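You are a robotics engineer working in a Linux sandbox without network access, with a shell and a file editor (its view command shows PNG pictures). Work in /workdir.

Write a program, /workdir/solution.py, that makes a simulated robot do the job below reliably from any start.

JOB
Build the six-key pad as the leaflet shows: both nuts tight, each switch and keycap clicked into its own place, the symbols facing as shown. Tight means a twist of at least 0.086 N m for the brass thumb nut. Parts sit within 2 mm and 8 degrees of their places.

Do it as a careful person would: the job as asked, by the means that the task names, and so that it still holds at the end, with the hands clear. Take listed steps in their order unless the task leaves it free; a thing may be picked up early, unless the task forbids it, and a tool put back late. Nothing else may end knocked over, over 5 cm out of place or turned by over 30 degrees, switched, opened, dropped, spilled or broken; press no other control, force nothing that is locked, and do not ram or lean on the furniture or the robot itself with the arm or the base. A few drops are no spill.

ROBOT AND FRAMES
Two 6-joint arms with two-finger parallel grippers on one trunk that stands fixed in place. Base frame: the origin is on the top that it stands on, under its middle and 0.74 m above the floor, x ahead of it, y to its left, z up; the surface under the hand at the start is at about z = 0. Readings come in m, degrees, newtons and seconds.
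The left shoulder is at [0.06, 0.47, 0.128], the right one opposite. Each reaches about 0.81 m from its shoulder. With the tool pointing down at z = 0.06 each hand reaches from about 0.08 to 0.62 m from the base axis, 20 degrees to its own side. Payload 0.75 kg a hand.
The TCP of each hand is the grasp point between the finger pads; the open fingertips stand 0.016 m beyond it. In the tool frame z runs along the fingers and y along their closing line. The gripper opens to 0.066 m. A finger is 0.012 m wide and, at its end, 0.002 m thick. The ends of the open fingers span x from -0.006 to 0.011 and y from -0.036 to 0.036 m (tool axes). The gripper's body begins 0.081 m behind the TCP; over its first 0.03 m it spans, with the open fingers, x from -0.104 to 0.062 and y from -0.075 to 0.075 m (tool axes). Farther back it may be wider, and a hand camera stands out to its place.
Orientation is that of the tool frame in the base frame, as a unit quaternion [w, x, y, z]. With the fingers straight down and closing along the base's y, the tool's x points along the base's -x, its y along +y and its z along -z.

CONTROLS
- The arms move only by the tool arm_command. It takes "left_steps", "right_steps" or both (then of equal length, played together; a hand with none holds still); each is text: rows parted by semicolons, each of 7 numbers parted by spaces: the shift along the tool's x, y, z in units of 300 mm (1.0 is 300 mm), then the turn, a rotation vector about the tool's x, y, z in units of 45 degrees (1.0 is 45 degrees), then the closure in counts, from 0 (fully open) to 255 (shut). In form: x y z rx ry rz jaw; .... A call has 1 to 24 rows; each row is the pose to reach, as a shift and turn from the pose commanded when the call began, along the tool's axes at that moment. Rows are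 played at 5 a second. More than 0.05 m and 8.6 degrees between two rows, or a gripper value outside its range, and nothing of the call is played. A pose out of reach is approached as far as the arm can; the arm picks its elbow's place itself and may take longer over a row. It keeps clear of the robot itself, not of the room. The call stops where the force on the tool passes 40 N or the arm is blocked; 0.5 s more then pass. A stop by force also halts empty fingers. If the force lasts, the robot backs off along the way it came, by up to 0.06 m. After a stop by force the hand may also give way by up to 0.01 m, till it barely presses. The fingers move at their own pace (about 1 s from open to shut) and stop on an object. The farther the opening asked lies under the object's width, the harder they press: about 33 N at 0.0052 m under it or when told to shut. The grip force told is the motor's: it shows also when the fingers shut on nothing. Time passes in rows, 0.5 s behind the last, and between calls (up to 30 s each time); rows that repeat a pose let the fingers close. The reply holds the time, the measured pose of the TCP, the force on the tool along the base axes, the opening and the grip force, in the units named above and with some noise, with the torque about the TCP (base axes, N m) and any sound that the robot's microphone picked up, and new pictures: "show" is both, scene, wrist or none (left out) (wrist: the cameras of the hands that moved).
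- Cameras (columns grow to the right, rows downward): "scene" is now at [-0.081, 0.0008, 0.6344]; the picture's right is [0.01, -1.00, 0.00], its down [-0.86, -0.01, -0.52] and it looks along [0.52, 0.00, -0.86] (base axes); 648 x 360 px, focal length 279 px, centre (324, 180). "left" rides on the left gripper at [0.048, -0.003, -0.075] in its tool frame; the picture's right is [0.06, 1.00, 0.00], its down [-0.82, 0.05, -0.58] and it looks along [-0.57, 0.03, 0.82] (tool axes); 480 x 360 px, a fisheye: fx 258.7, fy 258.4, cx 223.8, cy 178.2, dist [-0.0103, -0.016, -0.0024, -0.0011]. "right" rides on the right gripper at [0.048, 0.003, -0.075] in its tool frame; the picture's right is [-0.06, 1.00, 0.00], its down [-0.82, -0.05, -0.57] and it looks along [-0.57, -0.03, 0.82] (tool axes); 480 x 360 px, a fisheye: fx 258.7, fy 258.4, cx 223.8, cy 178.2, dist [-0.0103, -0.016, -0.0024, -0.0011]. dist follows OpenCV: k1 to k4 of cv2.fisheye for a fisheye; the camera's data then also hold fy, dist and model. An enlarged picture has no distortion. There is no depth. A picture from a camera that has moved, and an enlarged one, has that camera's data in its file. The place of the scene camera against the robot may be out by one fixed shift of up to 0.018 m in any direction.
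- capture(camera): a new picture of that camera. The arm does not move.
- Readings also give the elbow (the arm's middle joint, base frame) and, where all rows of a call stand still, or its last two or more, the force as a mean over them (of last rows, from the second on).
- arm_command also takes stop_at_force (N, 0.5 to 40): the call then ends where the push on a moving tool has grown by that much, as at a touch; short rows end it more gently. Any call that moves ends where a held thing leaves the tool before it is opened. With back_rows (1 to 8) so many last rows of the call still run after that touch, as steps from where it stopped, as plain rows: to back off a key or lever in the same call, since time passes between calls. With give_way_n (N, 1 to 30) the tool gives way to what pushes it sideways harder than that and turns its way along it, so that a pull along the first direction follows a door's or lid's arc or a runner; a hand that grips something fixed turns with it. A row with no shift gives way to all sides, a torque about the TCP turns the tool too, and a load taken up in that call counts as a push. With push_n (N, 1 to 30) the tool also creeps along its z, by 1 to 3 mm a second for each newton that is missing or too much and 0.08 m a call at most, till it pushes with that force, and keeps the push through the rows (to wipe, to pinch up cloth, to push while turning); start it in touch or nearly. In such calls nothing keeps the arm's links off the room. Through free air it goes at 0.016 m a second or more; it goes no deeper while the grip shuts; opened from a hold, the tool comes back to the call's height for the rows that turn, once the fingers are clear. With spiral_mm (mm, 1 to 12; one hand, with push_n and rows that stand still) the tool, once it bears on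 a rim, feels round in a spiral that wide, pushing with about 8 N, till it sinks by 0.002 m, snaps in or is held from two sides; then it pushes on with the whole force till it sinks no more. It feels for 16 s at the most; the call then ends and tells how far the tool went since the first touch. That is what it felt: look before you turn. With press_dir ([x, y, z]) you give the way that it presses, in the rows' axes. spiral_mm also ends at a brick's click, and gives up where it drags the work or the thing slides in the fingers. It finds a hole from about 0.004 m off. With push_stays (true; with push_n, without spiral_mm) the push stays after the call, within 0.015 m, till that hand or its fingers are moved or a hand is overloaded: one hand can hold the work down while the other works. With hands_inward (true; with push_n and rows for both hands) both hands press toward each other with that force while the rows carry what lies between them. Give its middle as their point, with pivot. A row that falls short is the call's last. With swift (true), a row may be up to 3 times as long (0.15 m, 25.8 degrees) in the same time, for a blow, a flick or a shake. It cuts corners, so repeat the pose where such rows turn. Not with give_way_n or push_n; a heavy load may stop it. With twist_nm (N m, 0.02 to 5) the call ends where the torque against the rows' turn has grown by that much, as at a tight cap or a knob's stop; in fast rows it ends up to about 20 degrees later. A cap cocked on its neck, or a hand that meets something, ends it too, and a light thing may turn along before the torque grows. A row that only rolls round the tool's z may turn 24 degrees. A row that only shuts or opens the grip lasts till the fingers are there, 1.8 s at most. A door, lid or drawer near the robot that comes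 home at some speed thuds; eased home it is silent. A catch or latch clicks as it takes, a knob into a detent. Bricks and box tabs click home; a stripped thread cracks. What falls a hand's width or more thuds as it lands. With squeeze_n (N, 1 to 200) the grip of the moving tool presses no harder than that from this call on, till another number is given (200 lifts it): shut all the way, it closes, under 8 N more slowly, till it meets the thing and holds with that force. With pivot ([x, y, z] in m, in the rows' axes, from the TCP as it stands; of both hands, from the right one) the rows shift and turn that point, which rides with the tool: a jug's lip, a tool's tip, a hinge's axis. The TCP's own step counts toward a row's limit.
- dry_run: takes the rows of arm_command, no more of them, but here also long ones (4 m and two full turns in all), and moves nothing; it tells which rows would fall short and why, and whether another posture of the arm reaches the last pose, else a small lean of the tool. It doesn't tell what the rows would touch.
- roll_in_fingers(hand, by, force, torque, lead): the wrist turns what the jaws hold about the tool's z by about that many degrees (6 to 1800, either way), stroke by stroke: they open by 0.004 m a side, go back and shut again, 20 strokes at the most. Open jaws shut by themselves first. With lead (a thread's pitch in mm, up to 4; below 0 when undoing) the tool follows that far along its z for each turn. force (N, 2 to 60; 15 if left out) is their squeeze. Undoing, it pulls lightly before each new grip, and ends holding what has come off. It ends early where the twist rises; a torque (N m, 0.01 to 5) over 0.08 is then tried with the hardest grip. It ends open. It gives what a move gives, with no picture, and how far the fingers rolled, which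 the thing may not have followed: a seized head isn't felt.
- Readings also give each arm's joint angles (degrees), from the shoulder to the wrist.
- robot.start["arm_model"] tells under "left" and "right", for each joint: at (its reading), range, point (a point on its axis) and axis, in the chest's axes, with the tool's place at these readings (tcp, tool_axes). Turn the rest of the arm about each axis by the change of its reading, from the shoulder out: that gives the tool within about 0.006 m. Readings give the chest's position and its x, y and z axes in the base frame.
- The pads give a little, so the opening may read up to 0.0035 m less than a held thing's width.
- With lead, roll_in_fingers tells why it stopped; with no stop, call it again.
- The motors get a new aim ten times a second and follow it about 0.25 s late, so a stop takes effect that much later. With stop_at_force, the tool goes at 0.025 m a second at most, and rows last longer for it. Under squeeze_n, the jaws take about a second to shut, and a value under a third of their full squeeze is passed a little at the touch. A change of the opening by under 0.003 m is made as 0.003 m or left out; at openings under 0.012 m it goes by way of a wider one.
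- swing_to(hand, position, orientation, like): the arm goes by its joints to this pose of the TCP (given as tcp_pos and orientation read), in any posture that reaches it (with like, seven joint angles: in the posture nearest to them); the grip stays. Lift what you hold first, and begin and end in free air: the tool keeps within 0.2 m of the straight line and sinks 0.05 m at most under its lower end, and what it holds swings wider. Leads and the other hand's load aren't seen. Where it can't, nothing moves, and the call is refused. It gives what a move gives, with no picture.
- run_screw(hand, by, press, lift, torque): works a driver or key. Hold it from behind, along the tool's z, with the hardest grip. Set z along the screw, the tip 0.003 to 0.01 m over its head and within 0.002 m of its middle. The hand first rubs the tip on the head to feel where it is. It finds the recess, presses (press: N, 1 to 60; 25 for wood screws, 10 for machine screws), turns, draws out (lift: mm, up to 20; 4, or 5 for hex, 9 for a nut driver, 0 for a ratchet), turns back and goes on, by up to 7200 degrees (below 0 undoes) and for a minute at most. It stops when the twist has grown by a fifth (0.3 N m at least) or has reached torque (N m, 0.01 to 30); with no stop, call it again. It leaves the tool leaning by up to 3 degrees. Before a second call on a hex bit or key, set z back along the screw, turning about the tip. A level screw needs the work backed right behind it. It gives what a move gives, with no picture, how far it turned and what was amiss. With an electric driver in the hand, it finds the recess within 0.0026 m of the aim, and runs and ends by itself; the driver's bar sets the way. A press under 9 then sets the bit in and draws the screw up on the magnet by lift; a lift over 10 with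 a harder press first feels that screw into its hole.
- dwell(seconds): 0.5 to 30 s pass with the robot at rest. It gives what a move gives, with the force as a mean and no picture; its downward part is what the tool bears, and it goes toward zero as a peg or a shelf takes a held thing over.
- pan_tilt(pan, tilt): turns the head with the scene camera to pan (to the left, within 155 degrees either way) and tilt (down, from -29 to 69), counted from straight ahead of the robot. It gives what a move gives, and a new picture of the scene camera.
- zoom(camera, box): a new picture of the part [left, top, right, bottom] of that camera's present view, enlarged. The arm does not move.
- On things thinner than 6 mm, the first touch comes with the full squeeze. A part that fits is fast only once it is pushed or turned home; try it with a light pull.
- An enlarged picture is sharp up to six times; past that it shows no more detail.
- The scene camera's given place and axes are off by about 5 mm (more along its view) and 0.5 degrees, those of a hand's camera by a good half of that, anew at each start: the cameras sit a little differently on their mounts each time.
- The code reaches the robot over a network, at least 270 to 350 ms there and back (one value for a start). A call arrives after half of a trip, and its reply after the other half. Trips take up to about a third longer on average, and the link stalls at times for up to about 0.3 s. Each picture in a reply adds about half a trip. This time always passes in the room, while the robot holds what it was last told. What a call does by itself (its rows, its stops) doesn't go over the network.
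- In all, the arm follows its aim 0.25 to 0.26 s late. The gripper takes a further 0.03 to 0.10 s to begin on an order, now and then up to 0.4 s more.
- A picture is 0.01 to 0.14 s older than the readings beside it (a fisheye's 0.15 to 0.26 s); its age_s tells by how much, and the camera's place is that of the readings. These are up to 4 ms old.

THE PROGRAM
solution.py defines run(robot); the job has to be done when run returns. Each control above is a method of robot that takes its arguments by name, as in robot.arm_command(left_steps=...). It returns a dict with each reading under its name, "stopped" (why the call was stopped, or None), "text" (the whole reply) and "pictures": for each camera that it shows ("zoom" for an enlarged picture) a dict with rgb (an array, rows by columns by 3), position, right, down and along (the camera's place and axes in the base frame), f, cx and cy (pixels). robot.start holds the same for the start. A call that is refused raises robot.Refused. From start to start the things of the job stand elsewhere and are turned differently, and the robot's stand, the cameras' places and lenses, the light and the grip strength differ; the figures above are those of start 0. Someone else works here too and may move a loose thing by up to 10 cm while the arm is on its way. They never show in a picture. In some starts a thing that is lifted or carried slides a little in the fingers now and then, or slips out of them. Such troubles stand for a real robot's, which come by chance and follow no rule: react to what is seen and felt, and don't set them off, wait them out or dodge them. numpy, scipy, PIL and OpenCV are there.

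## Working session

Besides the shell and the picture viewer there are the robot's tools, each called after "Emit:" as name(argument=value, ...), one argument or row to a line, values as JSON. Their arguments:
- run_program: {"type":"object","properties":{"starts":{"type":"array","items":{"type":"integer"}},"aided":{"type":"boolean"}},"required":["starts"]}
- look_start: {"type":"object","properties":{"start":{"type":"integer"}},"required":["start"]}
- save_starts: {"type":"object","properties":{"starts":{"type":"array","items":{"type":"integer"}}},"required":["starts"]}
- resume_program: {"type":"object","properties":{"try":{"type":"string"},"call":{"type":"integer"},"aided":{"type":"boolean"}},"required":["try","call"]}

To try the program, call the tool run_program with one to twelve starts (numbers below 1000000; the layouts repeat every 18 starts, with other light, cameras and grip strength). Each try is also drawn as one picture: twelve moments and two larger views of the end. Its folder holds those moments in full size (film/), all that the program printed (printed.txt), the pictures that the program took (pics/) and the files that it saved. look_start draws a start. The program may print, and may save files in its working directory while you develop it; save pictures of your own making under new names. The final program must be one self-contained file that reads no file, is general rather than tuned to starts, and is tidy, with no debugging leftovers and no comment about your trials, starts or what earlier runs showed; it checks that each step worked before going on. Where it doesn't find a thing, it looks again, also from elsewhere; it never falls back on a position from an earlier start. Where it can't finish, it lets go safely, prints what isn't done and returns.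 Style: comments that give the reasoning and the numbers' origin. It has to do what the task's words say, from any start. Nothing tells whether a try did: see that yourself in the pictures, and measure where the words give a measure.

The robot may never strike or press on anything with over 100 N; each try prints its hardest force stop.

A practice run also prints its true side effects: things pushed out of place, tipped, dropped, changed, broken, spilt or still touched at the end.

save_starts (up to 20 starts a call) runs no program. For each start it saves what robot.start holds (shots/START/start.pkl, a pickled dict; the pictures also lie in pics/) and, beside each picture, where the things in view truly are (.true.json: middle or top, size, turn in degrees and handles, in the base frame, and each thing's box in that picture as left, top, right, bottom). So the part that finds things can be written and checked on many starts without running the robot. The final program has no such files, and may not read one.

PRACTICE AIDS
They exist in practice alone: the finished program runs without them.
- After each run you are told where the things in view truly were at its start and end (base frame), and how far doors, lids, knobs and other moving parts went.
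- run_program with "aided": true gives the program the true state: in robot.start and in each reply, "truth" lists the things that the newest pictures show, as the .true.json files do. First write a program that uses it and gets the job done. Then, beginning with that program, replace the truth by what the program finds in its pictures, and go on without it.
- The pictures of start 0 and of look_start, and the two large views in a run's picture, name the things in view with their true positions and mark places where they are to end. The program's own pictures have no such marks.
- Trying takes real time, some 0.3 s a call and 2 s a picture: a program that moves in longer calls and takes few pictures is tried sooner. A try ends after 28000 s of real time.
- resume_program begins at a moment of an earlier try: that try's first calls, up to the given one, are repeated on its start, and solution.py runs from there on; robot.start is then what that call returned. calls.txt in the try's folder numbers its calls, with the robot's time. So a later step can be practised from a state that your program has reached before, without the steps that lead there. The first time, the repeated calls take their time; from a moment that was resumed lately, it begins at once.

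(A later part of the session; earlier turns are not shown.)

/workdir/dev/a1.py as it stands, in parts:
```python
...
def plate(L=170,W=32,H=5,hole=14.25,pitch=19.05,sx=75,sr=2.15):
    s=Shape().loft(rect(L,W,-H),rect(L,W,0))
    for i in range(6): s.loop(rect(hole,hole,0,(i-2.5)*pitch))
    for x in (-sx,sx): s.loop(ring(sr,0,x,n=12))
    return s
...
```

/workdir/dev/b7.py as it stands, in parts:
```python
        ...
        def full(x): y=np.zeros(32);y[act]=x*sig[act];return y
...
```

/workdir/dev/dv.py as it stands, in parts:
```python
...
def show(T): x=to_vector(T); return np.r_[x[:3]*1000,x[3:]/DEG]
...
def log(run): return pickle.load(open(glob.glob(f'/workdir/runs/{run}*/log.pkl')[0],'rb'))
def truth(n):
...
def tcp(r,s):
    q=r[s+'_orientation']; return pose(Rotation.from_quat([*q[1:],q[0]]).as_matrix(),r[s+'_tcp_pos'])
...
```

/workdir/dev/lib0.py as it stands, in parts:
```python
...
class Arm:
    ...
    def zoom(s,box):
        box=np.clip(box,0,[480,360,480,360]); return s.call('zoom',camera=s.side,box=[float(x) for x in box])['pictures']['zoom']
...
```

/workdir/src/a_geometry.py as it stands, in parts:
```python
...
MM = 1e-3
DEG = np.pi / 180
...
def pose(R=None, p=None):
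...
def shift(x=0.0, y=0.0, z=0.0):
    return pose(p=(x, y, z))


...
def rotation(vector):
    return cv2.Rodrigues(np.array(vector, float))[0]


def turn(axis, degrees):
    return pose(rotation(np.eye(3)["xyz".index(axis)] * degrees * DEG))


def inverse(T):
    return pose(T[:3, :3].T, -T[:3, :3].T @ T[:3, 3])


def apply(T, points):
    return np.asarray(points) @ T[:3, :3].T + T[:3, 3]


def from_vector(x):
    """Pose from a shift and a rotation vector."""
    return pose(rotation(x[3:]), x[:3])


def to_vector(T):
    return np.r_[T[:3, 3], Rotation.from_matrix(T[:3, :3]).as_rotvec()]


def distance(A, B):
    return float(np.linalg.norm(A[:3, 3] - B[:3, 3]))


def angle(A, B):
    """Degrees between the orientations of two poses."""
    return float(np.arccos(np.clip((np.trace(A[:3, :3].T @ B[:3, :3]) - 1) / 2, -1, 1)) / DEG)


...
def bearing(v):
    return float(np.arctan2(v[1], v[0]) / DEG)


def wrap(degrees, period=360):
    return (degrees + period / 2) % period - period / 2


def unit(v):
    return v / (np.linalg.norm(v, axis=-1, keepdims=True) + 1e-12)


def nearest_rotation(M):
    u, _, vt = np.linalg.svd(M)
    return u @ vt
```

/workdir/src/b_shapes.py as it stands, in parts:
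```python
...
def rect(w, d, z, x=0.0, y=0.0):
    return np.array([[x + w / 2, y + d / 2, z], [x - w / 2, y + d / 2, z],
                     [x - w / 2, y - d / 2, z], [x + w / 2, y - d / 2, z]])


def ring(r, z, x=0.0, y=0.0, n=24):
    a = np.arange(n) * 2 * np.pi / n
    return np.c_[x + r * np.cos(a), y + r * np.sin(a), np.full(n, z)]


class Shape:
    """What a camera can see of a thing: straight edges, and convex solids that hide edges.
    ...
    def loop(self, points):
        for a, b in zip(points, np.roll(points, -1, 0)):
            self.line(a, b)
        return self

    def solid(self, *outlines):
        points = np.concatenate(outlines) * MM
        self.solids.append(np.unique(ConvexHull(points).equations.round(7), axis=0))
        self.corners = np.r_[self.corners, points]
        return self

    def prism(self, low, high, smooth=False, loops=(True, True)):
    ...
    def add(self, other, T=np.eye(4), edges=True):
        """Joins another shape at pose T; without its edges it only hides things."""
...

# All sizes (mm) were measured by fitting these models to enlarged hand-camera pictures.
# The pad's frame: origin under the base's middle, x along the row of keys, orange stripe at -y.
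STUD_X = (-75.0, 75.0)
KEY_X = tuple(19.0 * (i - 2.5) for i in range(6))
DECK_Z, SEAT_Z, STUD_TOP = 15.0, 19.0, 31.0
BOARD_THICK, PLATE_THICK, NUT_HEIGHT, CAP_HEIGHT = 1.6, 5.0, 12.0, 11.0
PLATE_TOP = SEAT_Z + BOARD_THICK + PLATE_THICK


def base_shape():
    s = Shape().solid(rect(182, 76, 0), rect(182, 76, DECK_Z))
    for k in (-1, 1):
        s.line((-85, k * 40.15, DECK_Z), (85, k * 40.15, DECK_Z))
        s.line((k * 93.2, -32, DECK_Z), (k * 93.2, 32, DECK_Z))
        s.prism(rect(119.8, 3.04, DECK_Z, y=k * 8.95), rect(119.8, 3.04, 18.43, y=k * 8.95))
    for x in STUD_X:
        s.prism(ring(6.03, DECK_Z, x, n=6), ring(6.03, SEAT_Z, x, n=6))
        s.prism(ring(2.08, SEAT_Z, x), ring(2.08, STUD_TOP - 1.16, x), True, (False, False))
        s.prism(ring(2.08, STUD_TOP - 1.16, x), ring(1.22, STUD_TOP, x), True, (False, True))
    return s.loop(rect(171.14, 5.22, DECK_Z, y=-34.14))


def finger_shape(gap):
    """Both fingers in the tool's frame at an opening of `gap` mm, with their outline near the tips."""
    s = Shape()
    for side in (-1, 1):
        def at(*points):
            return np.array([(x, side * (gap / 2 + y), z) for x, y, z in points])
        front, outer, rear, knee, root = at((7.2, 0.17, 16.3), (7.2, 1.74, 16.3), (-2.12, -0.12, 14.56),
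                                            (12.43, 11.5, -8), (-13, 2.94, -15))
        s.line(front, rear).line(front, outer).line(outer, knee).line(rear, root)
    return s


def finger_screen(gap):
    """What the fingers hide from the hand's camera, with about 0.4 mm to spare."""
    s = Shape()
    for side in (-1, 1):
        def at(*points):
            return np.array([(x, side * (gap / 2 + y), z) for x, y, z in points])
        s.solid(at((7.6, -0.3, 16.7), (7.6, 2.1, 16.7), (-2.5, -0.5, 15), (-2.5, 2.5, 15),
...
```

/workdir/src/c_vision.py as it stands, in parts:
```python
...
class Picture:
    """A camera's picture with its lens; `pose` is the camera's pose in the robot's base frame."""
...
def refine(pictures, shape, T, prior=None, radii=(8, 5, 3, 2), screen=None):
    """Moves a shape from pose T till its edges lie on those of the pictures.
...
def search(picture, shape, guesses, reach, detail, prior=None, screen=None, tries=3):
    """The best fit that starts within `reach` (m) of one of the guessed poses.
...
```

```bash
cd /workdir; cat > src/d_arm.py <<'E'
from c_vision import *


# ---------------------------------------------------------------- the arm's geometry and its errors

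JOINTS = [0, 1, 3, 4, 5, 6]             # the third of the seven readings is no joint
DOWN = pose(np.diag([-1.0, 1.0, -1.0]))  # fingers down, camera looking along the base's x


def reading(reply, side):
    w, x, y, z = reply[side + "_orientation"]
    return pose(Rotation.from_quat([x, y, z, w]).as_matrix(), reply[side + "_tcp_pos"])


class Chain:
    """An arm's kinematics from robot.start["arm_model"]; joint angles are in degrees."""

    def __init__(self, start, side):
        model, chest = start["arm_model"][side], np.array(start["chest position"])
        self.at = np.array(model["at"])[JOINTS]
        self.limits = np.array(model["range"])[JOINTS]
        self.points = np.array(model["point"])[JOINTS] + chest
        self.axes = unit(np.array(model["axis"])[JOINTS])
        self.home = pose(nearest_rotation(np.array(model["tool_axes"]).T), np.array(model["tcp"]) + chest)
        self.offsets, self.mount, self.flange = np.zeros(6), np.eye(4), np.eye(4)

    def frames(self, q):
        """The tool's pose, and a point on each joint's axis and that axis."""
        T, points, axes = self.mount, [], []
        for axis, point, a in zip(self.axes, self.points, (q + self.offsets - self.at) * DEG):
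            points.append(T[:3, :3] @ point + T[:3, 3])
            axes.append(T[:3, :3] @ axis)
            R = rotation(axis * a)
            T = T @ pose(R, point - R @ point)
        return T @ self.home @ self.flange, np.array(points), np.array(axes)

    def tool(self, q):
        return self.frames(q)[0]

    def jacobian(self, q):
        T, points, axes = self.frames(q)
        return T, np.r_[np.cross(axes, T[:3, 3] - points).T, axes.T] * DEG

    def solve(self, goal, q):
        """The joint angles near q for a pose, or None."""
        for _ in range(25):
            T, J = self.jacobian(q)
            miss = np.r_[goal[:3, 3] - T[:3, 3], to_vector(goal @ inverse(T))[3:]]
            if np.abs(miss).max() < 2e-6:
                return q
            step = np.linalg.solve(J.T @ J + 1e-10 * np.eye(6), J.T @ miss)
            q = q + step * min(1, 25 / np.abs(step).max())
        return None

    def loads(self, q):
        """Gravity's torque on each joint (N m), with guessed link masses."""
        T, points, axes = self.frames(q)
        middles = np.r_[(points[1:5] + points[2:6]) / 2, [apply(T, (0, 0, -0.09))]]
        weights = np.outer((0.8, 0.4, 0.35, 0.3, 0.6), (0, 0, -9.81))
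        return np.array([np.cross(middles[max(j - 1, 0):] - points[j], weights[max(j - 1, 0):]).sum(0) @ axes[j]
                         for j in range(6)])

    def slack(self, q):
        """How far each joint sags under its order, and how far friction lets it trail (degrees).

        Both were fitted to the readings after some 250 free moves.
        """
        load = self.loads(q)
        return load * (0, 0.134, 0.118, 0, 0, 0), (0.1, 0.1, 0.08, 0.18, 0.2, 0.18) + np.abs(load) * (0, 0.09, 0.08, 0, 0, 0)
E
cat > solution.py <<'E'
import sys; sys.path.insert(0,'/workdir/dev')
from dv import *
from d_arm import *
class H:
    def __init__(s,robot,side):
        s.r=robot;s.side=side;s.K=Chain(robot.start,side);s.note(robot.start)
    def note(s,r): s.T=reading(r,s.side); s.q=s.K.solve(s.T,np.array(r[s.side+'_joint angles'])[JOINTS]); s.last=r
    def swing(s,T):
        x,y,z,w=Rotation.from_matrix(T[:3,:3]).as_quat()
        s.note(s.r.swing_to(hand=s.side,position=T[:3,3].tolist(),orientation=[w,x,y,z])); s.cmd=T; s.qc=s.K.solve(T,s.q)
    def play(s,Q):
        P=[s.K.tool(q) for q in Q]
        rows=';'.join(' '.join('%.6f'%v for v in to_vector(inverse(s.cmd)@T)/([.3]*3+[45*DEG]*3))+' 0' for T in P)
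        s.note(s.r.arm_command(**{s.side+'_steps':rows})); s.cmd=P[-1]; s.qc=Q[-1]
    def path(s,q1,n,ff=1):
        sag,fr=s.K.slack(q1); d=q1-s.q
        return [s.q+d*i/n-sag+ff*fr*np.clip(d/.1,-1,1) for i in range(1,n+1)]
def run(robot):
    rng=np.random.default_rng(0); res={}; LOG=[]
    h=H(robot,'left')
    for trial in range(12):
        G=shift(rng.uniform(.2,.35),rng.uniform(.02,.3),.08)@turn('z',rng.uniform(-150,30))@DOWN
        h.swing(shift(z=.03)@G)
        for S in range(5):
            G=shift(*rng.uniform(-.003,.003,2))@G; qg=h.K.solve(G,h.q); sag,fr=h.K.slack(qg)
            h.play(h.path(h.K.solve(shift(z=.02)@G,h.q),2))
            rec=lambda name:(res.setdefault(name,[]).append(np.r_[(h.T[:3,3]-G[:3,3])*1e3,h.q-qg]),LOG.append((name,trial,h.q,h.qc,qg)))
            if S==0:
                h.play(h.path(qg,3)); rec('ff3')
                for i in range(5): h.play(h.path(qg,1)); rec('fb%d'%i)
            if S==1:
                h.play(h.path(qg,8)); rec('ff8')
                h.play([h.q-sag]*2); rec('centre')
                h.note(robot.dwell(seconds=2)); rec('centre+2s')
            if S==2:
                P=h.path(qg,3)
                h.play(P+[qg-sag+(-1)**(i//2)*(fr+.5)*a for i,a in enumerate(np.linspace(1.3,0.3,16))]+[qg-sag]); rec('dither2')
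            if S==3:
                P=h.path(qg,3)
                h.play(P+[qg-sag+(-1)**i*(fr+.5)*a for i,a in enumerate(np.linspace(1.8,0.3,16))]+[qg-sag]); rec('dither1')
                b=qg-h.q
                h.play([qg+b-sag+(-1)**i*(fr+.5)*a for i,a in enumerate(np.linspace(1.8,0.3,16))]+[qg+b-sag]); rec('dither1b')
            if S==4:
                h.play(h.path(qg,3)); extra=np.zeros(6); last=np.zeros(6)
                for i in range(8):
                    T,J=h.K.jacobian(h.q); e=G[:3,3]-T[:3,3]; d=np.zeros(6); d[[0,2]]=np.linalg.solve(J[:2][:,[0,2]],e[:2])
                    sg=np.sign(d)*(abs(d)>.025); extra=np.where((sg==last)&(abs(h.q-qprev)<.04),extra+.08,0) if i else extra; last=sg; qprev=h.q
                    h.play([h.q+d-sag+sg*(fr+extra)]); rec('two%d'%i)
    for k,v in res.items():
        v=np.array(v); print(k,'lat rms %.2f med %.2f'%(np.sqrt((v[:,:2]**2).sum(1).mean()),np.median(np.hypot(v[:,0],v[:,1]))),'z %.2f %.2f'%(v[:,2].mean(),v[:,2].std()),v[:,3:].std(0))
    pickle.dump(LOG,open('log.pkl','wb'))
E
```

```text
(no output)
```

Emit:
run_program(
  starts=[100,103],
)

```text
start 100: the program crashed; ended at 26 s after 16 calls; force stops 0; side effects: none; picture: runs/012_start100/film.png
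truly, at the start (base frame, m): keypad base middle [0.308, 0.095, 0.016], turned -90.0 degrees; keypad circuit board middle [0.367, 0.305, 0.016], turned -90.0 degrees; switch plate middle [0.402, -0.097, 0.003], turned -85.0 degrees; brass thumb nut middle [0.384, 0.106, 0.006], turned 49.0 degrees; brass thumb nut middle [0.419, 0.19, 0.006], turned -56.0 degrees; red key switch middle [0.119, 0.34, 0.008], turned 75.0 degrees; yellow key switch middle [0.305, 0.261, 0.008], turned -94.0 degrees; blue key switch middle [0.224, 0.023, 0.008], turned -158.0 degrees; brown key switch middle [0.101, 0.073, 0.008], turned 113.0 degrees; green key switch middle [0.039, 0.155, 0.008], turned -86.0 degrees; purple key switch middle [0.179, 0.414, 0.008], turned 82.0 degrees; white keycap middle [0.322, -0.048, 0.006], turned 170.0 degrees; teal keycap middle [0.269, -0.132, 0.006], turned 174.0 degrees; grey keycap middle [0.361, -0.284, 0.006], turned -32.0 degrees; orange keycap middle [0.042, -0.145, 0.006], turned 21.0 degrees; black keycap middle [0.178, -0.117, 0.006], turned -114.0 degrees
truly, at the end (base frame, m): keypad base middle [0.308, 0.095, 0.016], turned -90.0 degrees; keypad circuit board middle [0.367, 0.305, 0.016], turned -90.0 degrees; switch plate middle [0.402, -0.097, 0.003], turned -85.0 degrees; brass thumb nut middle [0.384, 0.106, 0.006], turned 49.0 degrees; brass thumb nut middle [0.419, 0.19, 0.006], turned -56.0 degrees; red key switch middle [0.119, 0.34, 0.008], turned 75.0 degrees; yellow key switch middle [0.305, 0.261, 0.008], turned -94.0 degrees; blue key switch middle [0.224, 0.023, 0.008], turned -158.0 degrees; brown key switch middle [0.101, 0.073, 0.008], turned 113.0 degrees; green key switch middle [0.039, 0.155, 0.008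], turned -86.0 degrees; purple key switch middle [0.179, 0.414, 0.008], turned 82.0 degrees; white keycap middle [0.322, -0.048, 0.006], turned 170.0 degrees; teal keycap middle [0.269, -0.132, 0.006], turned 174.0 degrees; grey keycap middle [0.361, -0.284, 0.006], turned -32.0 degrees; orange keycap middle [0.042, -0.145, 0.006], turned 21.0 degrees; black keycap middle [0.178, -0.117, 0.006], turned -114.0 degrees
Traceback (most recent call last):
  File "solution.py", line 40, in run
    h.play(P+[qg-sag+(-1)**i*(fr+.5)*a for i,a in enumerate(np.linspace(1.8,0.3,16))]+[qg-sag]); rec('dither1')
    ~~~~~~^^^^^^^^^^^^^^^^^^^^^^^^^^^^^^^^^^^^^^^^^^^^^^^^^^^^^^^^^^^^^^^^^^^^^^^^^^^^^^^^^^^^^
  File "solution.py", line 14, in play
    s.note(s.r.arm_command(**{s.side+'_steps':rows})); s.cmd=P[-1]; s.qc=Q[-1]
           ~~~~~~~~~~~~~~~^^^^^^^^^^^^^^^^^^^^^^^^^^
Refused: row 5 steps farther than a row can; nothing moved

start 103: the program crashed; ended at 26 s after 16 calls; force stops 0; side effects: none; picture: runs/012_start103/film.png
truly, at the start (base frame, m): keypad base middle [0.183, 0.006, 0.016], turned -120.0 degrees; keypad circuit board middle [0.335, 0.252, 0.016], turned -91.0 degrees; switch plate middle [0.308, -0.205, 0.017], turned -90.0 degrees; brass thumb nut middle [0.392, 0.152, 0.006], turned -130.0 degrees; brass thumb nut middle [0.048, 0.184, 0.006], turned -178.0 degrees; red key switch middle [0.379, 0.019, 0.008], turned -49.0 degrees; yellow key switch middle [0.303, 0.392, 0.008], turned 6.0 degrees; blue key switch middle [0.231, -0.126, 0.008], turned 50.0 degrees; brown key switch middle [0.361, 0.096, 0.008], turned 150.0 degrees; green key switch middle [0.264, 0.15, 0.008], turned -101.0 degrees; purple key switch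 middle [0.024, 0.221, 0.008], turned 154.0 degrees; white keycap middle [0.416, -0.191, 0.006], turned 74.0 degrees; teal keycap middle [0.196, -0.294, 0.006], turned 46.0 degrees; grey keycap middle [0.068, 0.094, 0.006], turned -164.0 degrees; orange keycap middle [0.141, -0.162, 0.006], turned -54.0 degrees; black keycap middle [0.324, -0.035, 0.006], turned 67.0 degrees
truly, at the end (base frame, m): keypad base middle [0.183, 0.006, 0.016], turned -120.0 degrees; keypad circuit board middle [0.335, 0.252, 0.016], turned -91.0 degrees; switch plate middle [0.308, -0.205, 0.017], turned -90.0 degrees; brass thumb nut middle [0.392, 0.152, 0.006], turned -130.0 degrees; brass thumb nut middle [0.048, 0.184, 0.006], turned -178.0 degrees; red key switch middle [0.379, 0.019, 0.008], turned -49.0 degrees; yellow key switch middle [0.303, 0.392, 0.008], turned 6.0 degrees; blue key switch middle [0.231, -0.126, 0.008], turned 50.0 degrees; brown key switch middle [0.361, 0.096, 0.008], turned 150.0 degrees; green key switch middle [0.264, 0.15, 0.008], turned -101.0 degrees; purple key switch middle [0.024, 0.221, 0.008], turned 154.0 degrees; white keycap middle [0.416, -0.191, 0.006], turned 74.0 degrees; teal keycap middle [0.196, -0.294, 0.006], turned 46.0 degrees; grey keycap middle [0.068, 0.094, 0.006], turned -164.0 degrees; orange keycap middle [0.141, -0.162, 0.006], turned -54.0 degrees; black keycap middle [0.324, -0.035, 0.006], turned 67.0 degrees
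Traceback (most recent call last):
  File "solution.py", line 40, in run
    h.play(P+[qg-sag+(-1)**i*(fr+.5)*a for i,a in enumerate(np.linspace(1.8,0.3,16))]+[qg-sag]); rec('dither1')
    ~~~~~~^^^^^^^^^^^^^^^^^^^^^^^^^^^^^^^^^^^^^^^^^^^^^^^^^^^^^^^^^^^^^^^^^^^^^^^^^^^^^^^^^^^^^
  File "solution.py", line 14, in play
    s.note(s.r.arm_command(**{s.side+'_steps':rows})); s.cmd=P[-1]; s.qc=Q[-1]
           ~~~~~~~~~~~~~~~^^^^^^^^^^^^^^^^^^^^^^^^^^
Refused: row 5 steps farther than a row can; nothing moved
```

```bash
cd /workdir; sed -i 's/(fr+.5)\*a/(fr+.35)*a/g; s/np.linspace(1.8,0.3,16)/np.linspace(1.4,0.4,16)/g' solution.py
```

```text
(no output)
```

Emit:
run_program(
  starts=[100,103],
  aided=true,
)

```text
start 100: the program ran to its end; ended at 552 s after 324 calls; force stops 0; side effects: none; picture: runs/013_start100/film.png
truly, at the start (base frame, m): keypad base middle [0.308, 0.095, 0.016], turned -90.0 degrees; keypad circuit board middle [0.367, 0.305, 0.016], turned -90.0 degrees; switch plate middle [0.402, -0.097, 0.003], turned -85.0 degrees; brass thumb nut middle [0.384, 0.106, 0.006], turned 49.0 degrees; brass thumb nut middle [0.419, 0.19, 0.006], turned -56.0 degrees; red key switch middle [0.119, 0.34, 0.008], turned 75.0 degrees; yellow key switch middle [0.305, 0.261, 0.008], turned -94.0 degrees; blue key switch middle [0.224, 0.023, 0.008], turned -158.0 degrees; brown key switch middle [0.101, 0.073, 0.008], turned 113.0 degrees; green key switch middle [0.039, 0.155, 0.008], turned -86.0 degrees; purple key switch middle [0.179, 0.414, 0.008], turned 82.0 degrees; white keycap middle [0.322, -0.048, 0.006], turned 170.0 degrees; teal keycap middle [0.269, -0.132, 0.006], turned 174.0 degrees; grey keycap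 middle [0.361, -0.284, 0.006], turned -32.0 degrees; orange keycap middle [0.042, -0.145, 0.006], turned 21.0 degrees; black keycap middle [0.178, -0.117, 0.006], turned -114.0 degrees
truly, at the end (base frame, m): keypad base middle [0.308, 0.095, 0.016], turned -90.0 degrees; keypad circuit board middle [0.367, 0.305, 0.016], turned -90.0 degrees; switch plate middle [0.402, -0.097, 0.003], turned -85.0 degrees; brass thumb nut middle [0.384, 0.106, 0.006], turned 49.0 degrees; brass thumb nut middle [0.419, 0.19, 0.006], turned -56.0 degrees; red key switch middle [0.119, 0.34, 0.008], turned 75.0 degrees; yellow key switch middle [0.305, 0.261, 0.008], turned -94.0 degrees; blue key switch middle [0.224, 0.023, 0.008], turned -158.0 degrees; brown key switch middle [0.101, 0.073, 0.008], turned 113.0 degrees; green key switch middle [0.039, 0.155, 0.008], turned -86.0 degrees; purple key switch middle [0.179, 0.414, 0.008], turned 82.0 degrees; white keycap middle [0.322, -0.048, 0.006], turned 170.0 degrees; teal keycap middle [0.269, -0.132, 0.006], turned 174.0 degrees; grey keycap middle [0.361, -0.284, 0.006], turned -32.0 degrees; orange keycap middle [0.042, -0.145, 0.006], turned 21.0 degrees; black keycap middle [0.178, -0.117, 0.006], turned -114.0 degrees
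ff3 lat rms 0.84 med 0.74 z 0.04 1.07 [0.06 0.26 0.27 0.08 0.26 0.13]
fb0 lat rms 0.84 med 0.63 z -0.17 1.46 [0.05 0.16 0.27 0.1  0.21 0.15]
fb1 lat rms 0.62 med 0.45 z -0.21 0.59 [0.05 0.1  0.12 0.1  0.15 0.1 ]
fb2 lat rms 0.75 med 0.55 z 0.04 0.61 [0.05 0.1  0.14 0.09 0.15 0.08]
fb3 lat rms 0.56 med 0.48 z 0.02 0.45 [0.05 0.1  0.14 0.09 0.15 0.11]
fb4 lat rms 0.57 med 0.46 z -0.00 0.41 [0.04 0.08 0.11 0.07 0.15 0.13]
ff8 lat rms 0.87 med 0.78 z -0.28 1.35 [0.09 0.14 0.14 0.15 0.25 0.15]
centre lat rms 1.11 med 0.84 z -0.47 1.57 [0.08 0.17 0.2  0.17 0.32 0.15]
centre+2s lat rms 1.21 med 0.97 z -0.32 1.64 [0.08 0.17 0.24 0.18 0.33 0.15]
dither2 lat rms 0.92 med 0.84 z -0.22 1.50 [0.11 0.16 0.15 0.15 0.15 0.15]
dither1 lat rms 1.32 med 1.05 z 0.31 1.22 [0.14 0.22 0.18 0.08 0.18 0.14]
dither1b lat rms 1.38 med 1.31 z -0.61 2.04 [0.16 0.25 0.2  0.1  0.23 0.17]
two0 lat rms 0.76 med 0.70 z -0.59 1.09 [0.08 0.23 0.25 0.08 0.24 0.09]
two1 lat rms 0.65 med 0.55 z -0.58 1.39 [0.08 0.23 0.26 0.09 0.31 0.13]
two2 lat rms 0.77 med 0.69 z -0.38 1.52 [0.09 0.23 0.28 0.11 0.38 0.15]
two3 lat rms 0.83 med 0.82 z -0.53 2.08 [0.09 0.23 0.43 0.09 0.5  0.16]
two4 lat rms 0.78 med 0.65 z -0.78 2.19 [0.05 0.23 0.35 0.08 0.46 0.16]
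two5 lat rms 0.73 med 0.43 z -0.03 1.83 [0.05 0.23 0.36 0.09 0.52 0.23]
two6 lat rms 0.64 med 0.48 z -0.35 2.36 [0.08 0.23 0.37 0.07 0.57 0.25]
two7 lat rms 0.80 med 0.35 z -0.14 2.45 [0.09 0.23 0.39 0.11 0.56 0.29]

start 103: the program crashed; ended at 183 s after 109 calls; force stops 0; side effects: none; picture: runs/013_start103/film.png
truly, at the start (base frame, m): keypad base middle [0.183, 0.006, 0.016], turned -120.0 degrees; keypad circuit board middle [0.335, 0.252, 0.016], turned -91.0 degrees; switch plate middle [0.308, -0.205, 0.017], turned -90.0 degrees; brass thumb nut middle [0.392, 0.152, 0.006], turned -130.0 degrees; brass thumb nut middle [0.048, 0.184, 0.006], turned -178.0 degrees; red key switch middle [0.379, 0.019, 0.008], turned -49.0 degrees; yellow key switch middle [0.303, 0.392, 0.008], turned 6.0 degrees; blue key switch middle [0.231, -0.126, 0.008], turned 50.0 degrees; brown key switch middle [0.361, 0.096, 0.008], turned 150.0 degrees; green key switch middle [0.264, 0.15, 0.008], turned -101.0 degrees; purple key switch middle [0.024, 0.221, 0.008], turned 154.0 degrees; white keycap middle [0.416, -0.191, 0.006], turned 74.0 degrees; teal keycap middle [0.196, -0.294, 0.006], turned 46.0 degrees; grey keycap middle [0.068, 0.094, 0.006], turned -164.0 degrees; orange keycap middle [0.141, -0.162, 0.006], turned -54.0 degrees; black keycap middle [0.324, -0.035, 0.006], turned 67.0 degrees
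truly, at the end (base frame, m): keypad base middle [0.183, 0.006, 0.016], turned -120.0 degrees; keypad circuit board middle [0.335, 0.252, 0.016], turned -91.0 degrees; switch plate middle [0.308, -0.205, 0.017], turned -90.0 degrees; brass thumb nut middle [0.392, 0.152, 0.006], turned -130.0 degrees; brass thumb nut middle [0.048, 0.184, 0.006], turned -178.0 degrees; red key switch middle [0.379, 0.019, 0.008], turned -49.0 degrees; yellow key switch middle [0.303, 0.392, 0.008], turned 6.0 degrees; blue key switch middle [0.231, -0.126, 0.008], turned 50.0 degrees; brown key switch middle [0.361, 0.096, 0.008], turned 150.0 degrees; green key switch middle [0.264, 0.15, 0.008], turned -101.0 degrees; purple key switch middle [0.024, 0.221, 0.008], turned 154.0 degrees; white keycap middle [0.416, -0.191, 0.006], turned 74.0 degrees; teal keycap middle [0.196, -0.294, 0.006], turned 46.0 degrees; grey keycap middle [0.068, 0.094, 0.006], turned -164.0 degrees; orange keycap middle [0.141, -0.162, 0.006], turned -54.0 degrees; black keycap middle [0.324, -0.035, 0.006], turned 67.0 degrees
Traceback (most recent call last):
  File "solution.py", line 23, in run
    h.swing(shift(z=.03)@G)
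    ~~~~~~~^^^^^^^^^^^^^^^^
  File "solution.py", line 10, in swing
    s.note(s.r.swing_to(hand=s.side,position=T[:3,3].tolist(),orientation=[w,x,y,z])); s.cmd=T; s.qc=s.K.solve(T,s.q)
           ~~~~~~~~~~~~^^^^^^^^^^^^^^^^^^^^^^^^^^^^^^^^^^^^^^^^^^^^^^^^^^^^^^^^^^^^^
Refused: it found no way there; nothing moved
```

```bash
cd /workdir
cd dev; cat > b9.py <<'E'
from dv import *
from d_arm import *
for n in (100,103,106,108):
    L=log(f'011_start{n}'); st=L[0][2]
    for s in('left','right'):
        K=Chain(st,s); rows=[]
        for i,(nm,k,r) in enumerate(L):
            if nm=='swing_to' and k['hand']==s:
                r2=L[i+1][2] if L[i+1][0]=='dwell' else r
                q=K.solve(tcp(r2,s),np.array(r2[s+'_joint angles'])[JOINTS]); o=k['orientation']
                qc=K.solve(pose(Rotation.from_quat([*o[1:],o[0]]).as_matrix(),k['position']),q)
                rows.append((q-qc,K.jacobian(q)[1].T/DEG@np.r_[r2[s+'_wrist_force'],r2[s+'_wrist_torque']],K.loads(q)))
        e,tau,ld=map(np.array,zip(*rows)); out=[]
        for j in range(6):
            A=np.c_[e[:,j],ld[:,j]] if j in(1,2) else np.c_[e[:,j],np.ones(len(e))]
            x=np.linalg.lstsq(A,tau[:,j],rcond=None)[0]; out.append('%5.2f %5.2f (%.2f/%.2f)'%(*x,(tau[:,j]-A@x).std(),tau[:,j].std()))
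        print(n,s[0],' | '.join(out))
print(r2['text'])
E
python3 b9.py
```

```text
100 l -0.28  0.04 (0.19/0.20) | -0.21  0.05 (0.27/0.31) |  3.65 -0.45 (0.70/1.52) |  0.26 -0.03 (0.12/0.13) | -0.38  0.14 (1.07/1.07) |  0.04 -0.01 (0.02/0.02)
100 r -0.20  0.08 (0.25/0.25) | -0.30  0.06 (0.61/0.68) |  2.53 -0.34 (0.78/1.73) |  0.08  0.03 (0.11/0.12) | -1.16 -0.14 (1.17/1.28) |  0.03 -0.00 (0.03/0.03)
103 l  0.62 -0.08 (0.17/0.18) | -0.24  0.06 (0.22/0.29) |  3.67 -0.39 (0.47/1.55) |  0.12  0.06 (0.07/0.08) | -0.17  0.24 (1.04/1.04) | -0.02 -0.00 (0.02/0.02)
103 r -1.00  0.05 (0.30/0.33) | -0.12  0.05 (0.24/0.28) |  2.85 -0.35 (0.85/1.44) | -0.02 -0.01 (0.09/0.09) | -0.95 -0.20 (0.99/1.02) |  0.01  0.00 (0.03/0.03)
106 l -0.22 -0.03 (0.25/0.26) | -0.10  0.05 (0.22/0.25) |  4.03 -0.36 (0.62/1.48) | -0.13 -0.01 (0.11/0.11) | -0.30  0.25 (1.04/1.04) |  0.01  0.00 (0.03/0.03)
106 r  0.56  0.04 (0.29/0.30) |  0.10  0.04 (0.42/0.44) |  3.23 -0.33 (0.75/1.47) |  0.14 -0.03 (0.08/0.09) | -0.03  0.13 (0.98/0.98) |  0.06  0.01 (0.02/0.03)
108 l -0.12  0.04 (0.21/0.21) | -0.20  0.06 (0.24/0.31) |  3.56 -0.39 (0.65/1.52) |  0.12  0.04 (0.09/0.10) | -0.80 -0.05 (1.01/1.02) |  0.00 -0.01 (0.01/0.01)
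108 r -0.48  0.05 (0.18/0.19) |  0.35 -0.06 (0.60/0.65) |  3.28 -0.41 (0.44/1.30) |  0.12  0.05 (0.09/0.09) | -2.02  0.01 (0.80/0.87) |  0.00  0.01 (0.02/0.02)
time: 140.4
left_tcp_pos: [0.2996, 0.4698, 0.246]
left_orientation: [-0.01, 0.002, 1.0, 0.0]
left_wrist_force: [0.9, -0.8, -0.3]
left_wrist_torque: [-0.05, 0.01, -0.01]
left_finger_gap: 0.0657
left_gripper_force: 0.0
left_joint angles: [0.0, -21.8, 0.0, 108.5, 0.0, 94.4, -0.2]
left_elbow: [0.0039, 0.47, 0.4289]
right_tcp_pos: [0.3022, -0.4686, 0.2459]
right_orientation: [-0.008, 0.0, 1.0, 0.002]
right_wrist_force: [4.0, -0.2, 1.4]
right_wrist_torque: [0.07, -0.12, 0.02]
right_finger_gap: 0.0655
right_gripper_force: 0.1
right_joint angles: [0.1, -21.4, 0.0, 108.3, 0.2, 94.1, 0.2]
right_elbow: [0.0059, -0.47, 0.429]
chest position: [-0.0, -0.0, 0.128]
chest axes: [[1.0, -0.0001, 0.0], [0.0001, 1.0, 0.0], [0.0, 0.0, 1.0]]
head pan, tilt: [14.4, 65.9]
```

```bash
cd /workdir; python3 - <<'E'
p='src/b_shapes.py'; s=open(p).read()
i=s.index('# All sizes (mm) were measured'); j=s.index('def finger_shape')
s=s[:i]+'''# All sizes (mm) were measured by fitting these models to enlarged hand-camera pictures.
# The pad's frame: origin under the base's middle, x along the row of keys, orange stripe at -y.
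STUD_X = (-75.0, 75.0)
KEY_X = tuple(19.0 * (i - 2.5) for i in range(6))
DECK_Z, SEAT_Z, STUD_TOP = 15.0, 19.0, 31.0
BOARD_THICK, PLATE_THICK, NUT_HEIGHT, CAP_HEIGHT = 1.6, 5.0, 12.0, 11.0
PLATE_TOP = SEAT_Z + BOARD_THICK + PLATE_THICK


def rounded(w, d, r, z):
    arc = ring(r, 0, n=16)
    return np.array([corner + arc[(4 * i + k) % 16]
                     for i, corner in enumerate(rect(w - 2 * r, d - 2 * r, z)) for k in range(5)])


def base_shape():
    s = Shape().prism(rounded(189.8, 83.9, 8, 12), rounded(186.2, 80.1, 6.5, DECK_Z), True)
    s.solid(rounded(189.8, 83.9, 8, 1), rounded(189.8, 83.9, 8, 12))
    for y in (-9, 9):
        s.prism(rect(120, 3.1, DECK_Z, y=y), rect(120, 3.1, 18.7, y=y))
    for x in STUD_X:
        s.prism(ring(6.03, DECK_Z, x, n=6), ring(6.03, 18.9, x, n=6))
        s.prism(ring(2.05, SEAT_Z, x, n=12), ring(2.05, STUD_TOP - 1.1, x, n=12), True, (False, False))
        s.prism(ring(2.05, STUD_TOP - 1.1, x, n=12), ring(1.22, STUD_TOP, x, n=12), True, (False, True))
    return s.loop(rect(170.2, 5.15, DECK_Z + 0.05, y=-33.95))


def board_shape():
    top = BOARD_THICK
    s = Shape().solid(rect(170, 32, 0), rect(170, 32, top)).solid(rect(34, 20, 0, -43, 24), rect(34, 20, top, -43, 24))
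    outline = np.array([(85, 16), (-26, 16), (-26, 34), (-60, 34), (-60, 16), (-85, 16), (-85, -16), (85, -16)])
    for z in (0, top):
        s.loop(np.c_[outline, np.full(8, z)])
    for x in STUD_X + KEY_X:
        s.loop(ring(4.1, top, x, n=16)).loop(ring(2.3 if x in STUD_X else 2.16, top, x, n=16))
    return s


def plate_shape():
    top = PLATE_THICK
    s = Shape().prism(rect(170, 32, 0), rect(170, 32, top))
    for x in STUD_X:
        s.loop(ring(2.2, top, x, n=16))
    for x in KEY_X:
        s.loop(rect(14.24, 14.24, top, x))
    return s


def nut_shape():
    return Shape().prism(ring(8.9, 3), ring(8.9, NUT_HEIGHT), True).loop(ring(2.39, NUT_HEIGHT, n=16))


def switch_shape():
    """Origin in the middle of the flange's underside, which comes to lie on the plate."""
    s = Shape().prism(ring(1.25, -7.9, n=12), ring(1.82, -4.9, n=12), True)
    for (low_w, low_z), (high_w, high_z) in (((12.2, -4.9), (13.95, -3.05)), ((13.95, -3.05), (13.95, 0)),
                                             ((15.5, 0), (15.5, 1.15)), ((14.65, 1.15), (13.45, 6.7))):
        s.prism(rect(low_w, low_w, low_z), rect(high_w, high_w, high_z))
    for w, d in ((3.7, 1.4), (1.4, 3.7)):
        s.prism(rect(w, d, 6.7), rect(w, d, 11))
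    return s


def triangle(back, point):
    return [(back, -3.7), (point, 0), (back, 3.7)]


def cap_shape(symbol):
    s = Shape().prism(rect(18, 18, 0), rect(15.5, 15.5, CAP_HEIGHT))
    for outline in symbol:
        s.loop(np.c_[np.array(outline)[:, :2], np.full(len(outline), CAP_HEIGHT)])
    return s


SYMBOLS = {"white": [triangle(4.9, 0), triangle(0, -4.9)],
           "teal": [triangle(-3, 4.2)],
           "grey": [triangle(-4.9, 0), triangle(0, 4.9)],
           "orange": [rect(6.4, 6.4, 0)],
           "black": [rect(8.7, 2, 0)],
           "pink": [[(4.3, 1), (1, 1), (1, 4.3), (-1, 4.3), (-1, 1), (-4.3, 1),
                     (-4.3, -1), (-1, -1), (-1, -4.3), (1, -4.3), (1, -1), (4.3, -1)]]}


'''+s[j:]
open(p,'w').write(s)
E
cat > src/e_hand.py <<'E'
from d_arm import *


# ---------------------------------------------------------------- one hand: moving, gripping, looking

FULL_GAP = 66.0         # mm, at a closure of 0 counts


class Trouble(Exception):
    """A step did not work out; the text says what was seen or felt."""


class Hand:
    """An arm with its gripper and camera.

    The readings come from the motors and are off by millimetres and degrees, so two chains
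    are kept: `told` is what the robot believes, `chain` is calibrated with the camera. Poses
    outside this class are the calibrated ones.
    """

    def __init__(self, robot, side):
        self.robot, self.side = robot, side
        self.told, self.chain = Chain(robot.start, side), Chain(robot.start, side)
        self.shoulder = self.told.points[1]
        self.lens = Picture(robot.start["pictures"][side])
        self.told_camera = self.camera = inverse(self.told.home) @ self.lens.pose
        self.order = None       # the pose last ordered, as the robot counts; None after a stop
        self.opening = FULL_GAP
        self.note(robot.start)

    def note(self, reply):
        angles = np.array(reply[self.side + "_joint angles"])[JOINTS]
        finer = self.told.solve(reading(reply, self.side), angles)
        self.q = angles if finer is None or np.abs(finer - angles).max() > 1 else finer
        self.pose = self.chain.tool(self.q)
        self.gap = reply[self.side + "_finger_gap"] / MM
        self.force = np.array(reply[self.side + "_wrist_force"])
        return reply

    def joints(self, goal):
        """Joint angles for a pose, with the elbow up and the wrist bent down, or None."""
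        toward = goal[:3, 3] - 0.2 * goal[:3, 2] - self.shoulder
        q = np.array([self.told.axes[0, 2] * bearing(toward), 20.0, 55, 0, 100, 0])
        home = self.chain.tool(q)
        q[5] = to_vector(goal @ inverse(home))[3:] @ self.chain.frames(q)[2][5] / DEG
        q = self.chain.solve(goal, q)
        if q is None:
            return None
        q = wrap(q)
        return q if self.headroom(q) > 3 and q[4] > 15 else None

    def headroom(self, q):
        return float(np.minimum(q - self.told.limits[:, 0], self.told.limits[:, 1] - q).min())

    # ---- moving

    def anchor(self):
        """Rows count from the last order, which a stop leaves unknown: gives a known one again."""
        order = self.told.tool(self.q - self.told.slack(self.q)[0])
        x, y, z, w = Rotation.from_matrix(order[:3, :3]).as_quat()
        try:
            self.note(self.robot.swing_to(hand=self.side, position=order[:3, 3].tolist(), orientation=[w, x, y, z]))
        except self.robot.Refused:
            pass
        self.order = order

    def send(self, orders, **options):
        """Plays joint orders as rows, each within a row's limits of 0.05 m and 8.6 degrees."""
        if self.order is None:
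            self.anchor()
        poses, last = [], self.order
        for goal in map(self.told.tool, orders):
            n = int(max(distance(last, goal) / 0.048, angle(last, goal) / 8.3)) + 1
            step = to_vector(inverse(last) @ goal)
            poses += [last @ from_vector(step * i / n) for i in range(1, n + 1)]
            last = goal
        closure = round(255 * (1 - self.opening / FULL_GAP))
        while poses:
            batch, poses = poses[:24], poses[24:]
            steps = (to_vector(inverse(self.order) @ T) / ((0.3,) * 3 + (45 * DEG,) * 3) for T in batch)
            rows = ";".join(" ".join(f"{v:.6f}" for v in step) + f" {closure}" for step in steps)
            reply = self.note(self.robot.arm_command(**{self.side + "_steps": rows}, **options))
            self.order = batch[-1]
            if reply["stopped"]:
                self.order = self.told.tool(self.q - self.told.slack(self.q)[0])
                break
        return reply

    def follow(self, path, **options):
        """Leads the joints along a path, ordering ahead of it by their sag and friction."""
        orders, last = [], self.q
        for q in path:
            sag, friction = self.told.slack(q)
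            orders.append(q - sag + friction * np.clip((q - last) / 0.1, -1, 1))
            last = q
        return self.send(orders, **options)

    def line(self, goal, step):
        """The joint path of a straight move, `step` metres a row."""
        n = int(max(distance(self.pose, goal) / step, angle(self.pose, goal) / 6)) + 1
        twist, path = to_vector(inverse(self.pose) @ goal), [self.q]
        for i in range(1, n + 1):
            q = self.chain.solve(self.pose @ from_vector(twist * i / n), path[-1])
            if q is None or self.headroom(q) < 0:
                raise Trouble("a straight move leaves the arm's reach")
            path.append(q)
        return path[1:]

    def glide(self, goal, step=0.012, **options):
        return self.follow(self.line(goal, step), **options)

    def settle(self, goal, across=0.6 * MM, upright=0.8 * MM, points=((0, 0, 0.012),), tries=6):
        """Corrects the pose till the given points of the tool are where they should be.

        The joints stick and slip by 0.1 to 0.2 degrees, so each try lands anew within about 0.5 mm.
        """
        for attempt in range(tries + 1):
            miss = apply(goal, points) - apply(self.pose, points)
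            good = np.linalg.norm(miss[:, :2], axis=1).max() < across and np.abs(miss[:, 2]).max() < upright
            if good or attempt == tries:
                return good
            self.glide(goal)

    def hold(self, rows=1, **options):
        """Repeats the last order, as while the fingers move."""
        if self.order is None:
            self.anchor()
        return self.send([self.told.solve(self.order, self.q)] * rows, **options)

    def open(self, gap):
        self.opening = min(gap, FULL_GAP)
        return self.hold()

    def grip(self, newtons):
        self.opening = 0.0
        return self.hold(squeeze_n=newtons)

    # ---- looking

    def placed(self, data):
        """A picture of this hand's camera with the calibrated pose; it also is the newest reading."""
        picture = Picture(data)
        q = self.told.solve(picture.pose @ inverse(self.told_camera), self.q)
        self.q = self.q if q is None else q
        self.pose = self.chain.tool(self.q)
        picture.pose = self.pose @ self.camera
        return picture

    def look(self, points=None, margin=1.15):
        """The whole view, or an enlarged one of the points (sharp up to six times: 80 pixels)."""
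        if points is None:
            return self.placed(self.robot.capture(camera=self.side)["pictures"][self.side])
        pixels = self.lens.pixels(apply(inverse(self.pose @ self.camera), points))
        size = np.array([self.lens.width, self.lens.height])
        low, high = pixels.min(0).clip(0, size), pixels.max(0).clip(0, size)
        half = np.clip((high - low).max() / 2 * margin, 40, 150)
        middle = np.clip((low + high) / 2, half + 1, size - half - 1)
        box = np.r_[middle - half, middle + half].tolist()
        return self.placed(self.robot.zoom(camera=self.side, box=box)["pictures"]["zoom"])

    def screen(self):
        return Shape().add(finger_screen(self.gap), self.pose, edges=False)

    # ---- calibration

    def find_fingers(self):
        """The camera sits about 3 mm off its given place; the fingers' outline shows where."""
        fingers = finger_shape(self.gap)
        picture = self.look(apply(self.pose, fingers.edges[:, :3]), 1.5)
        picture.pose = self.camera
        guesses = [shift(*self.camera[:3, 2] * depth * MM) for depth in range(-8, 9, 2)]
        fit = search(picture, fingers, guesses, 10 * MM, 0.6 * MM,
                     lambda T: to_vector(T) / ((3 * MM,) * 3 + (0.3 * DEG,) * 3))
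        if fit.share > 0.75:
            self.camera = inverse(fit.pose) @ self.camera
        return fit.share > 0.75

    # How large each error tends to be: joint zeros (degrees), the arm's stand, the fingers.
    ERRORS = np.r_[0.8, 0.7, 0.7, 2.3, 1.0, 3.0, [2.5 * MM] * 3, [0.5 * DEG] * 3,
                   0.5 * MM, 0.5 * MM, 1.2 * MM, [0.3 * DEG] * 3]

    def set_errors(self, x):
        x = x * self.ERRORS
        self.chain.offsets = x[:6]
        self.chain.mount = shift(*self.shoulder) @ from_vector(x[6:12]) @ shift(*-self.shoulder)
        self.chain.flange = shift(0.9 * MM, 0, 0.8 * MM) @ from_vector(x[12:])
        self.pose = self.chain.tool(self.q)

    def calibrate(self, sightings, pad):
        """Finds the arm's errors that make all sightings agree on one base that lies flat on the table.

        A sighting is the joint angles, the base's pose in the camera's frame and that fit's information.
        Returns the base's pose and each sighting's misfit in standard deviations.
        """
        roots = [3 * np.linalg.cholesky(information + np.eye(6)).T for _, _, information in sightings]

        def base(x):
            return pad @ shift(*x[18:20] * 8 * MM) @ turn("z", x[20])

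        def misfits(x):
            self.set_errors(x[:18])
            return np.array([root @ to_vector(inverse(self.chain.tool(q) @ self.camera @ view) @ base(x))
                             for (q, view, _), root in zip(sightings, roots)])

        x, weights = np.zeros(21), np.ones(len(sightings))
        for _ in range(5):
            now = misfits(x)
            J = np.stack([((misfits(x + step * 1e-4) - now) * weights[:, None]).ravel() / 1e-4 for step in np.eye(21)], 1)
            x = x - np.linalg.solve(J.T @ J + np.eye(21), J.T @ (now * weights[:, None]).ravel() + x)
            sizes = np.sqrt((misfits(x) ** 2).mean(1))
            weights = 1 / np.sqrt(1 + (sizes / 2) ** 2)
        return base(x), sizes
E
cat > dev/harness.py <<'E'
"""dev proxy: logs calls, checkpoints"""
from dv import *
class Proxy:
    def __init__(s,robot): s._r=robot; s.start=robot.start; s.Refused=robot.Refused; s.n=0; s.log=[('start',{},robot.start)]; s.t=0; s.truth={}; s.see(robot.start)
    def see(s,r):
        s.t=r.get('time',s.t)
        t=r.get('truth')
        if t:
            seen=set()
            for x in (t if isinstance(t,list) else t['things']):
                k=x['name']+('2' if x['name'] in seen else ''); seen.add(x['name']); s.truth[k]=x
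    def __getattr__(s,name):
        if name.startswith('_'): raise AttributeError(name)
        def f(**k):
            try: r=getattr(s._r,name)(**k)
            except s.Refused as e: print('REFUSED',name,e); raise
            s.n+=1; s.see(r); s.log.append((name,k,{a:b for a,b in r.items() if a!='pictures'}))
            extra=[l for l in r.get('text','').split('\n') if l and not l.startswith(('time','left_','right_','chest','head'))] if name not in('zoom','capture') else []
            if r.get('stopped') or extra: print(f'  [{s.n} {s.t:.0f}s] {name}',r.get('stopped') or '',extra)
            return r
        return f
    def __getstate__(s): return {'n':s.n,'t':s.t,'truth':s.truth}
    def __setstate__(s,d): s.__dict__.update(d); s.log=[]
    def attach(s,robot): s._r=robot; s.Refused=robot.Refused; s.start=robot.start
    def save(s): pickle.dump(s.log,open('log.pkl','wb'))
E
cat > solution.py <<'E'
import sys; sys.path.insert(0,'/workdir/dev')
from harness import *
from e_hand import *
B=base_shape()
def travel(h,goal,z=.09):
    q1=h.joints(goal); assert q1 is not None
    if h.pose[2,3]<z: h.glide(shift(z=z-h.pose[2,3])@h.pose,.03)
    top=h.joints(shift(z=max(0,z-goal[2,3]))@goal); n=int(max(np.abs(top-h.q).max()/7,distance(h.chain.tool(top),h.pose)/.04))+1
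    h.follow([h.q+(top-h.q)*i/n for i in range(1,n+1)])
    if goal[2,3]<z: h.glide(goal,.02)
def calibrate(h,pad):
    S=[]; out=bearing(pad[:3,3]-h.shoulder)
    for yaw,pitch,roll in [(0,0,0),(-45,10,-15),(-100,-10,15),(-150,0,0),(45,-15,15),(100,10,-15),(150,0,10),(0,20,0)]:
        R=turn('z',out+yaw)@DOWN@turn('y',pitch)@turn('x',roll)
        for d,ax in ((.18,-.42),(.22,-.42),(.26,-.3),(.26,-.6)):
            goal=shift(*(pad[:3,3]+[0,0,.015]-R[:3,:3]@(h.camera[:3,3]+d*unit(np.array([ax,0,.91])))))@R
            if h.joints(goal) is not None and np.linalg.norm(goal[:2,3])>.17 and goal[0,3]<.4: break
        else: continue
        travel(h,goal); pic=h.look(apply(pad,B.corners))
        G=[shift(z=z)@pad@turn('z',a) for a in (range(-12,13,3) if len(S)<3 else (-3,0,3)) for z in ((-.015,0,.015) if len(S)<3 else (0,))]
        f=search(pic,B,G,.04 if len(S)<3 else .015,2.5*MM,screen=h.screen(),tries=5)
        print('cal',yaw,d,round(f.share,2),show(inverse(pad)@f.pose))
        if f.share>.5: S.append((h.q,inverse(pic.pose)@f.pose,f.information)); pad2,sz=h.calibrate(S,pad if len(S)==1 else pad0); pad0=pad if len(S)==1 else pad0; pad=pad2
    print(sz,h.chain.offsets,show(h.chain.flange))
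    return pad
def run(robot):
    R=Proxy(robot); H={s:Hand(R,s) for s in('left','right')}
    for s,h in H.items():
        travel(h,shift(.3,.47 if s=='left' else -.47,.22)@DOWN); print(h.find_fingers(),show(inverse(h.told_camera)@h.camera))
    R.capture(camera='scene'); t=R.truth['keypad base']; pad=shift(*t['centre'][:2])@turn('z',t['yaw'])
    h=H['left']; pad=calibrate(h,pad)
    pickle.dump((R,H,pad),open('state.pkl','wb')); print('checkpoint',R.n)
    # touch the deck with the finger tips at several tilts
    h.open(13)
    for tl in (0,-15,15,35):
        G=pad@shift(.03,.027,.015)@turn('z',0 if h.joints(pad@DOWN) is not None and abs(h.joints(pad@DOWN)[5])<130 else 180)@DOWN@turn('y',tl)@shift(-.002,0,-.0155)
        h.open(3); travel(h,shift(z=.01)@G,.07); h.settle(shift(z=.006)@G)
        for dz in (-.002,-.006,-.012) if tl else (-.002,-.004,-.008,-.012,-.018,-.024):
            h.glide(shift(z=dz)@G); f0=h.force.copy(); qc=h.told.solve(h.order,h.q)
            pic=h.look(apply(pad,B.corners)); f=refine([pic],B,pad,screen=h.screen()); T=inverse(f.pose)@h.pose
            print(tl,dz,round(f.share,2),'tips above deck',apply(T,[[.0072,0,.0163],[-.0021,0,.01456]])[:,2]*1e3-15,'F',f0,'lead',qc-h.q+h.told.slack(h.q)[0],'J',h.told.jacobian(h.q)[1][2]/DEG,'pad',show(inverse(pad)@f.pose))
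        h.glide(shift(z=.02)@G)
    travel(h,shift(.3,.2,.15)@DOWN)
    print(R.dry_run(left_steps='0.7 -0.6 0.3 0 0 0 0'))
    R.save()
E
```

```text
(no output)
```

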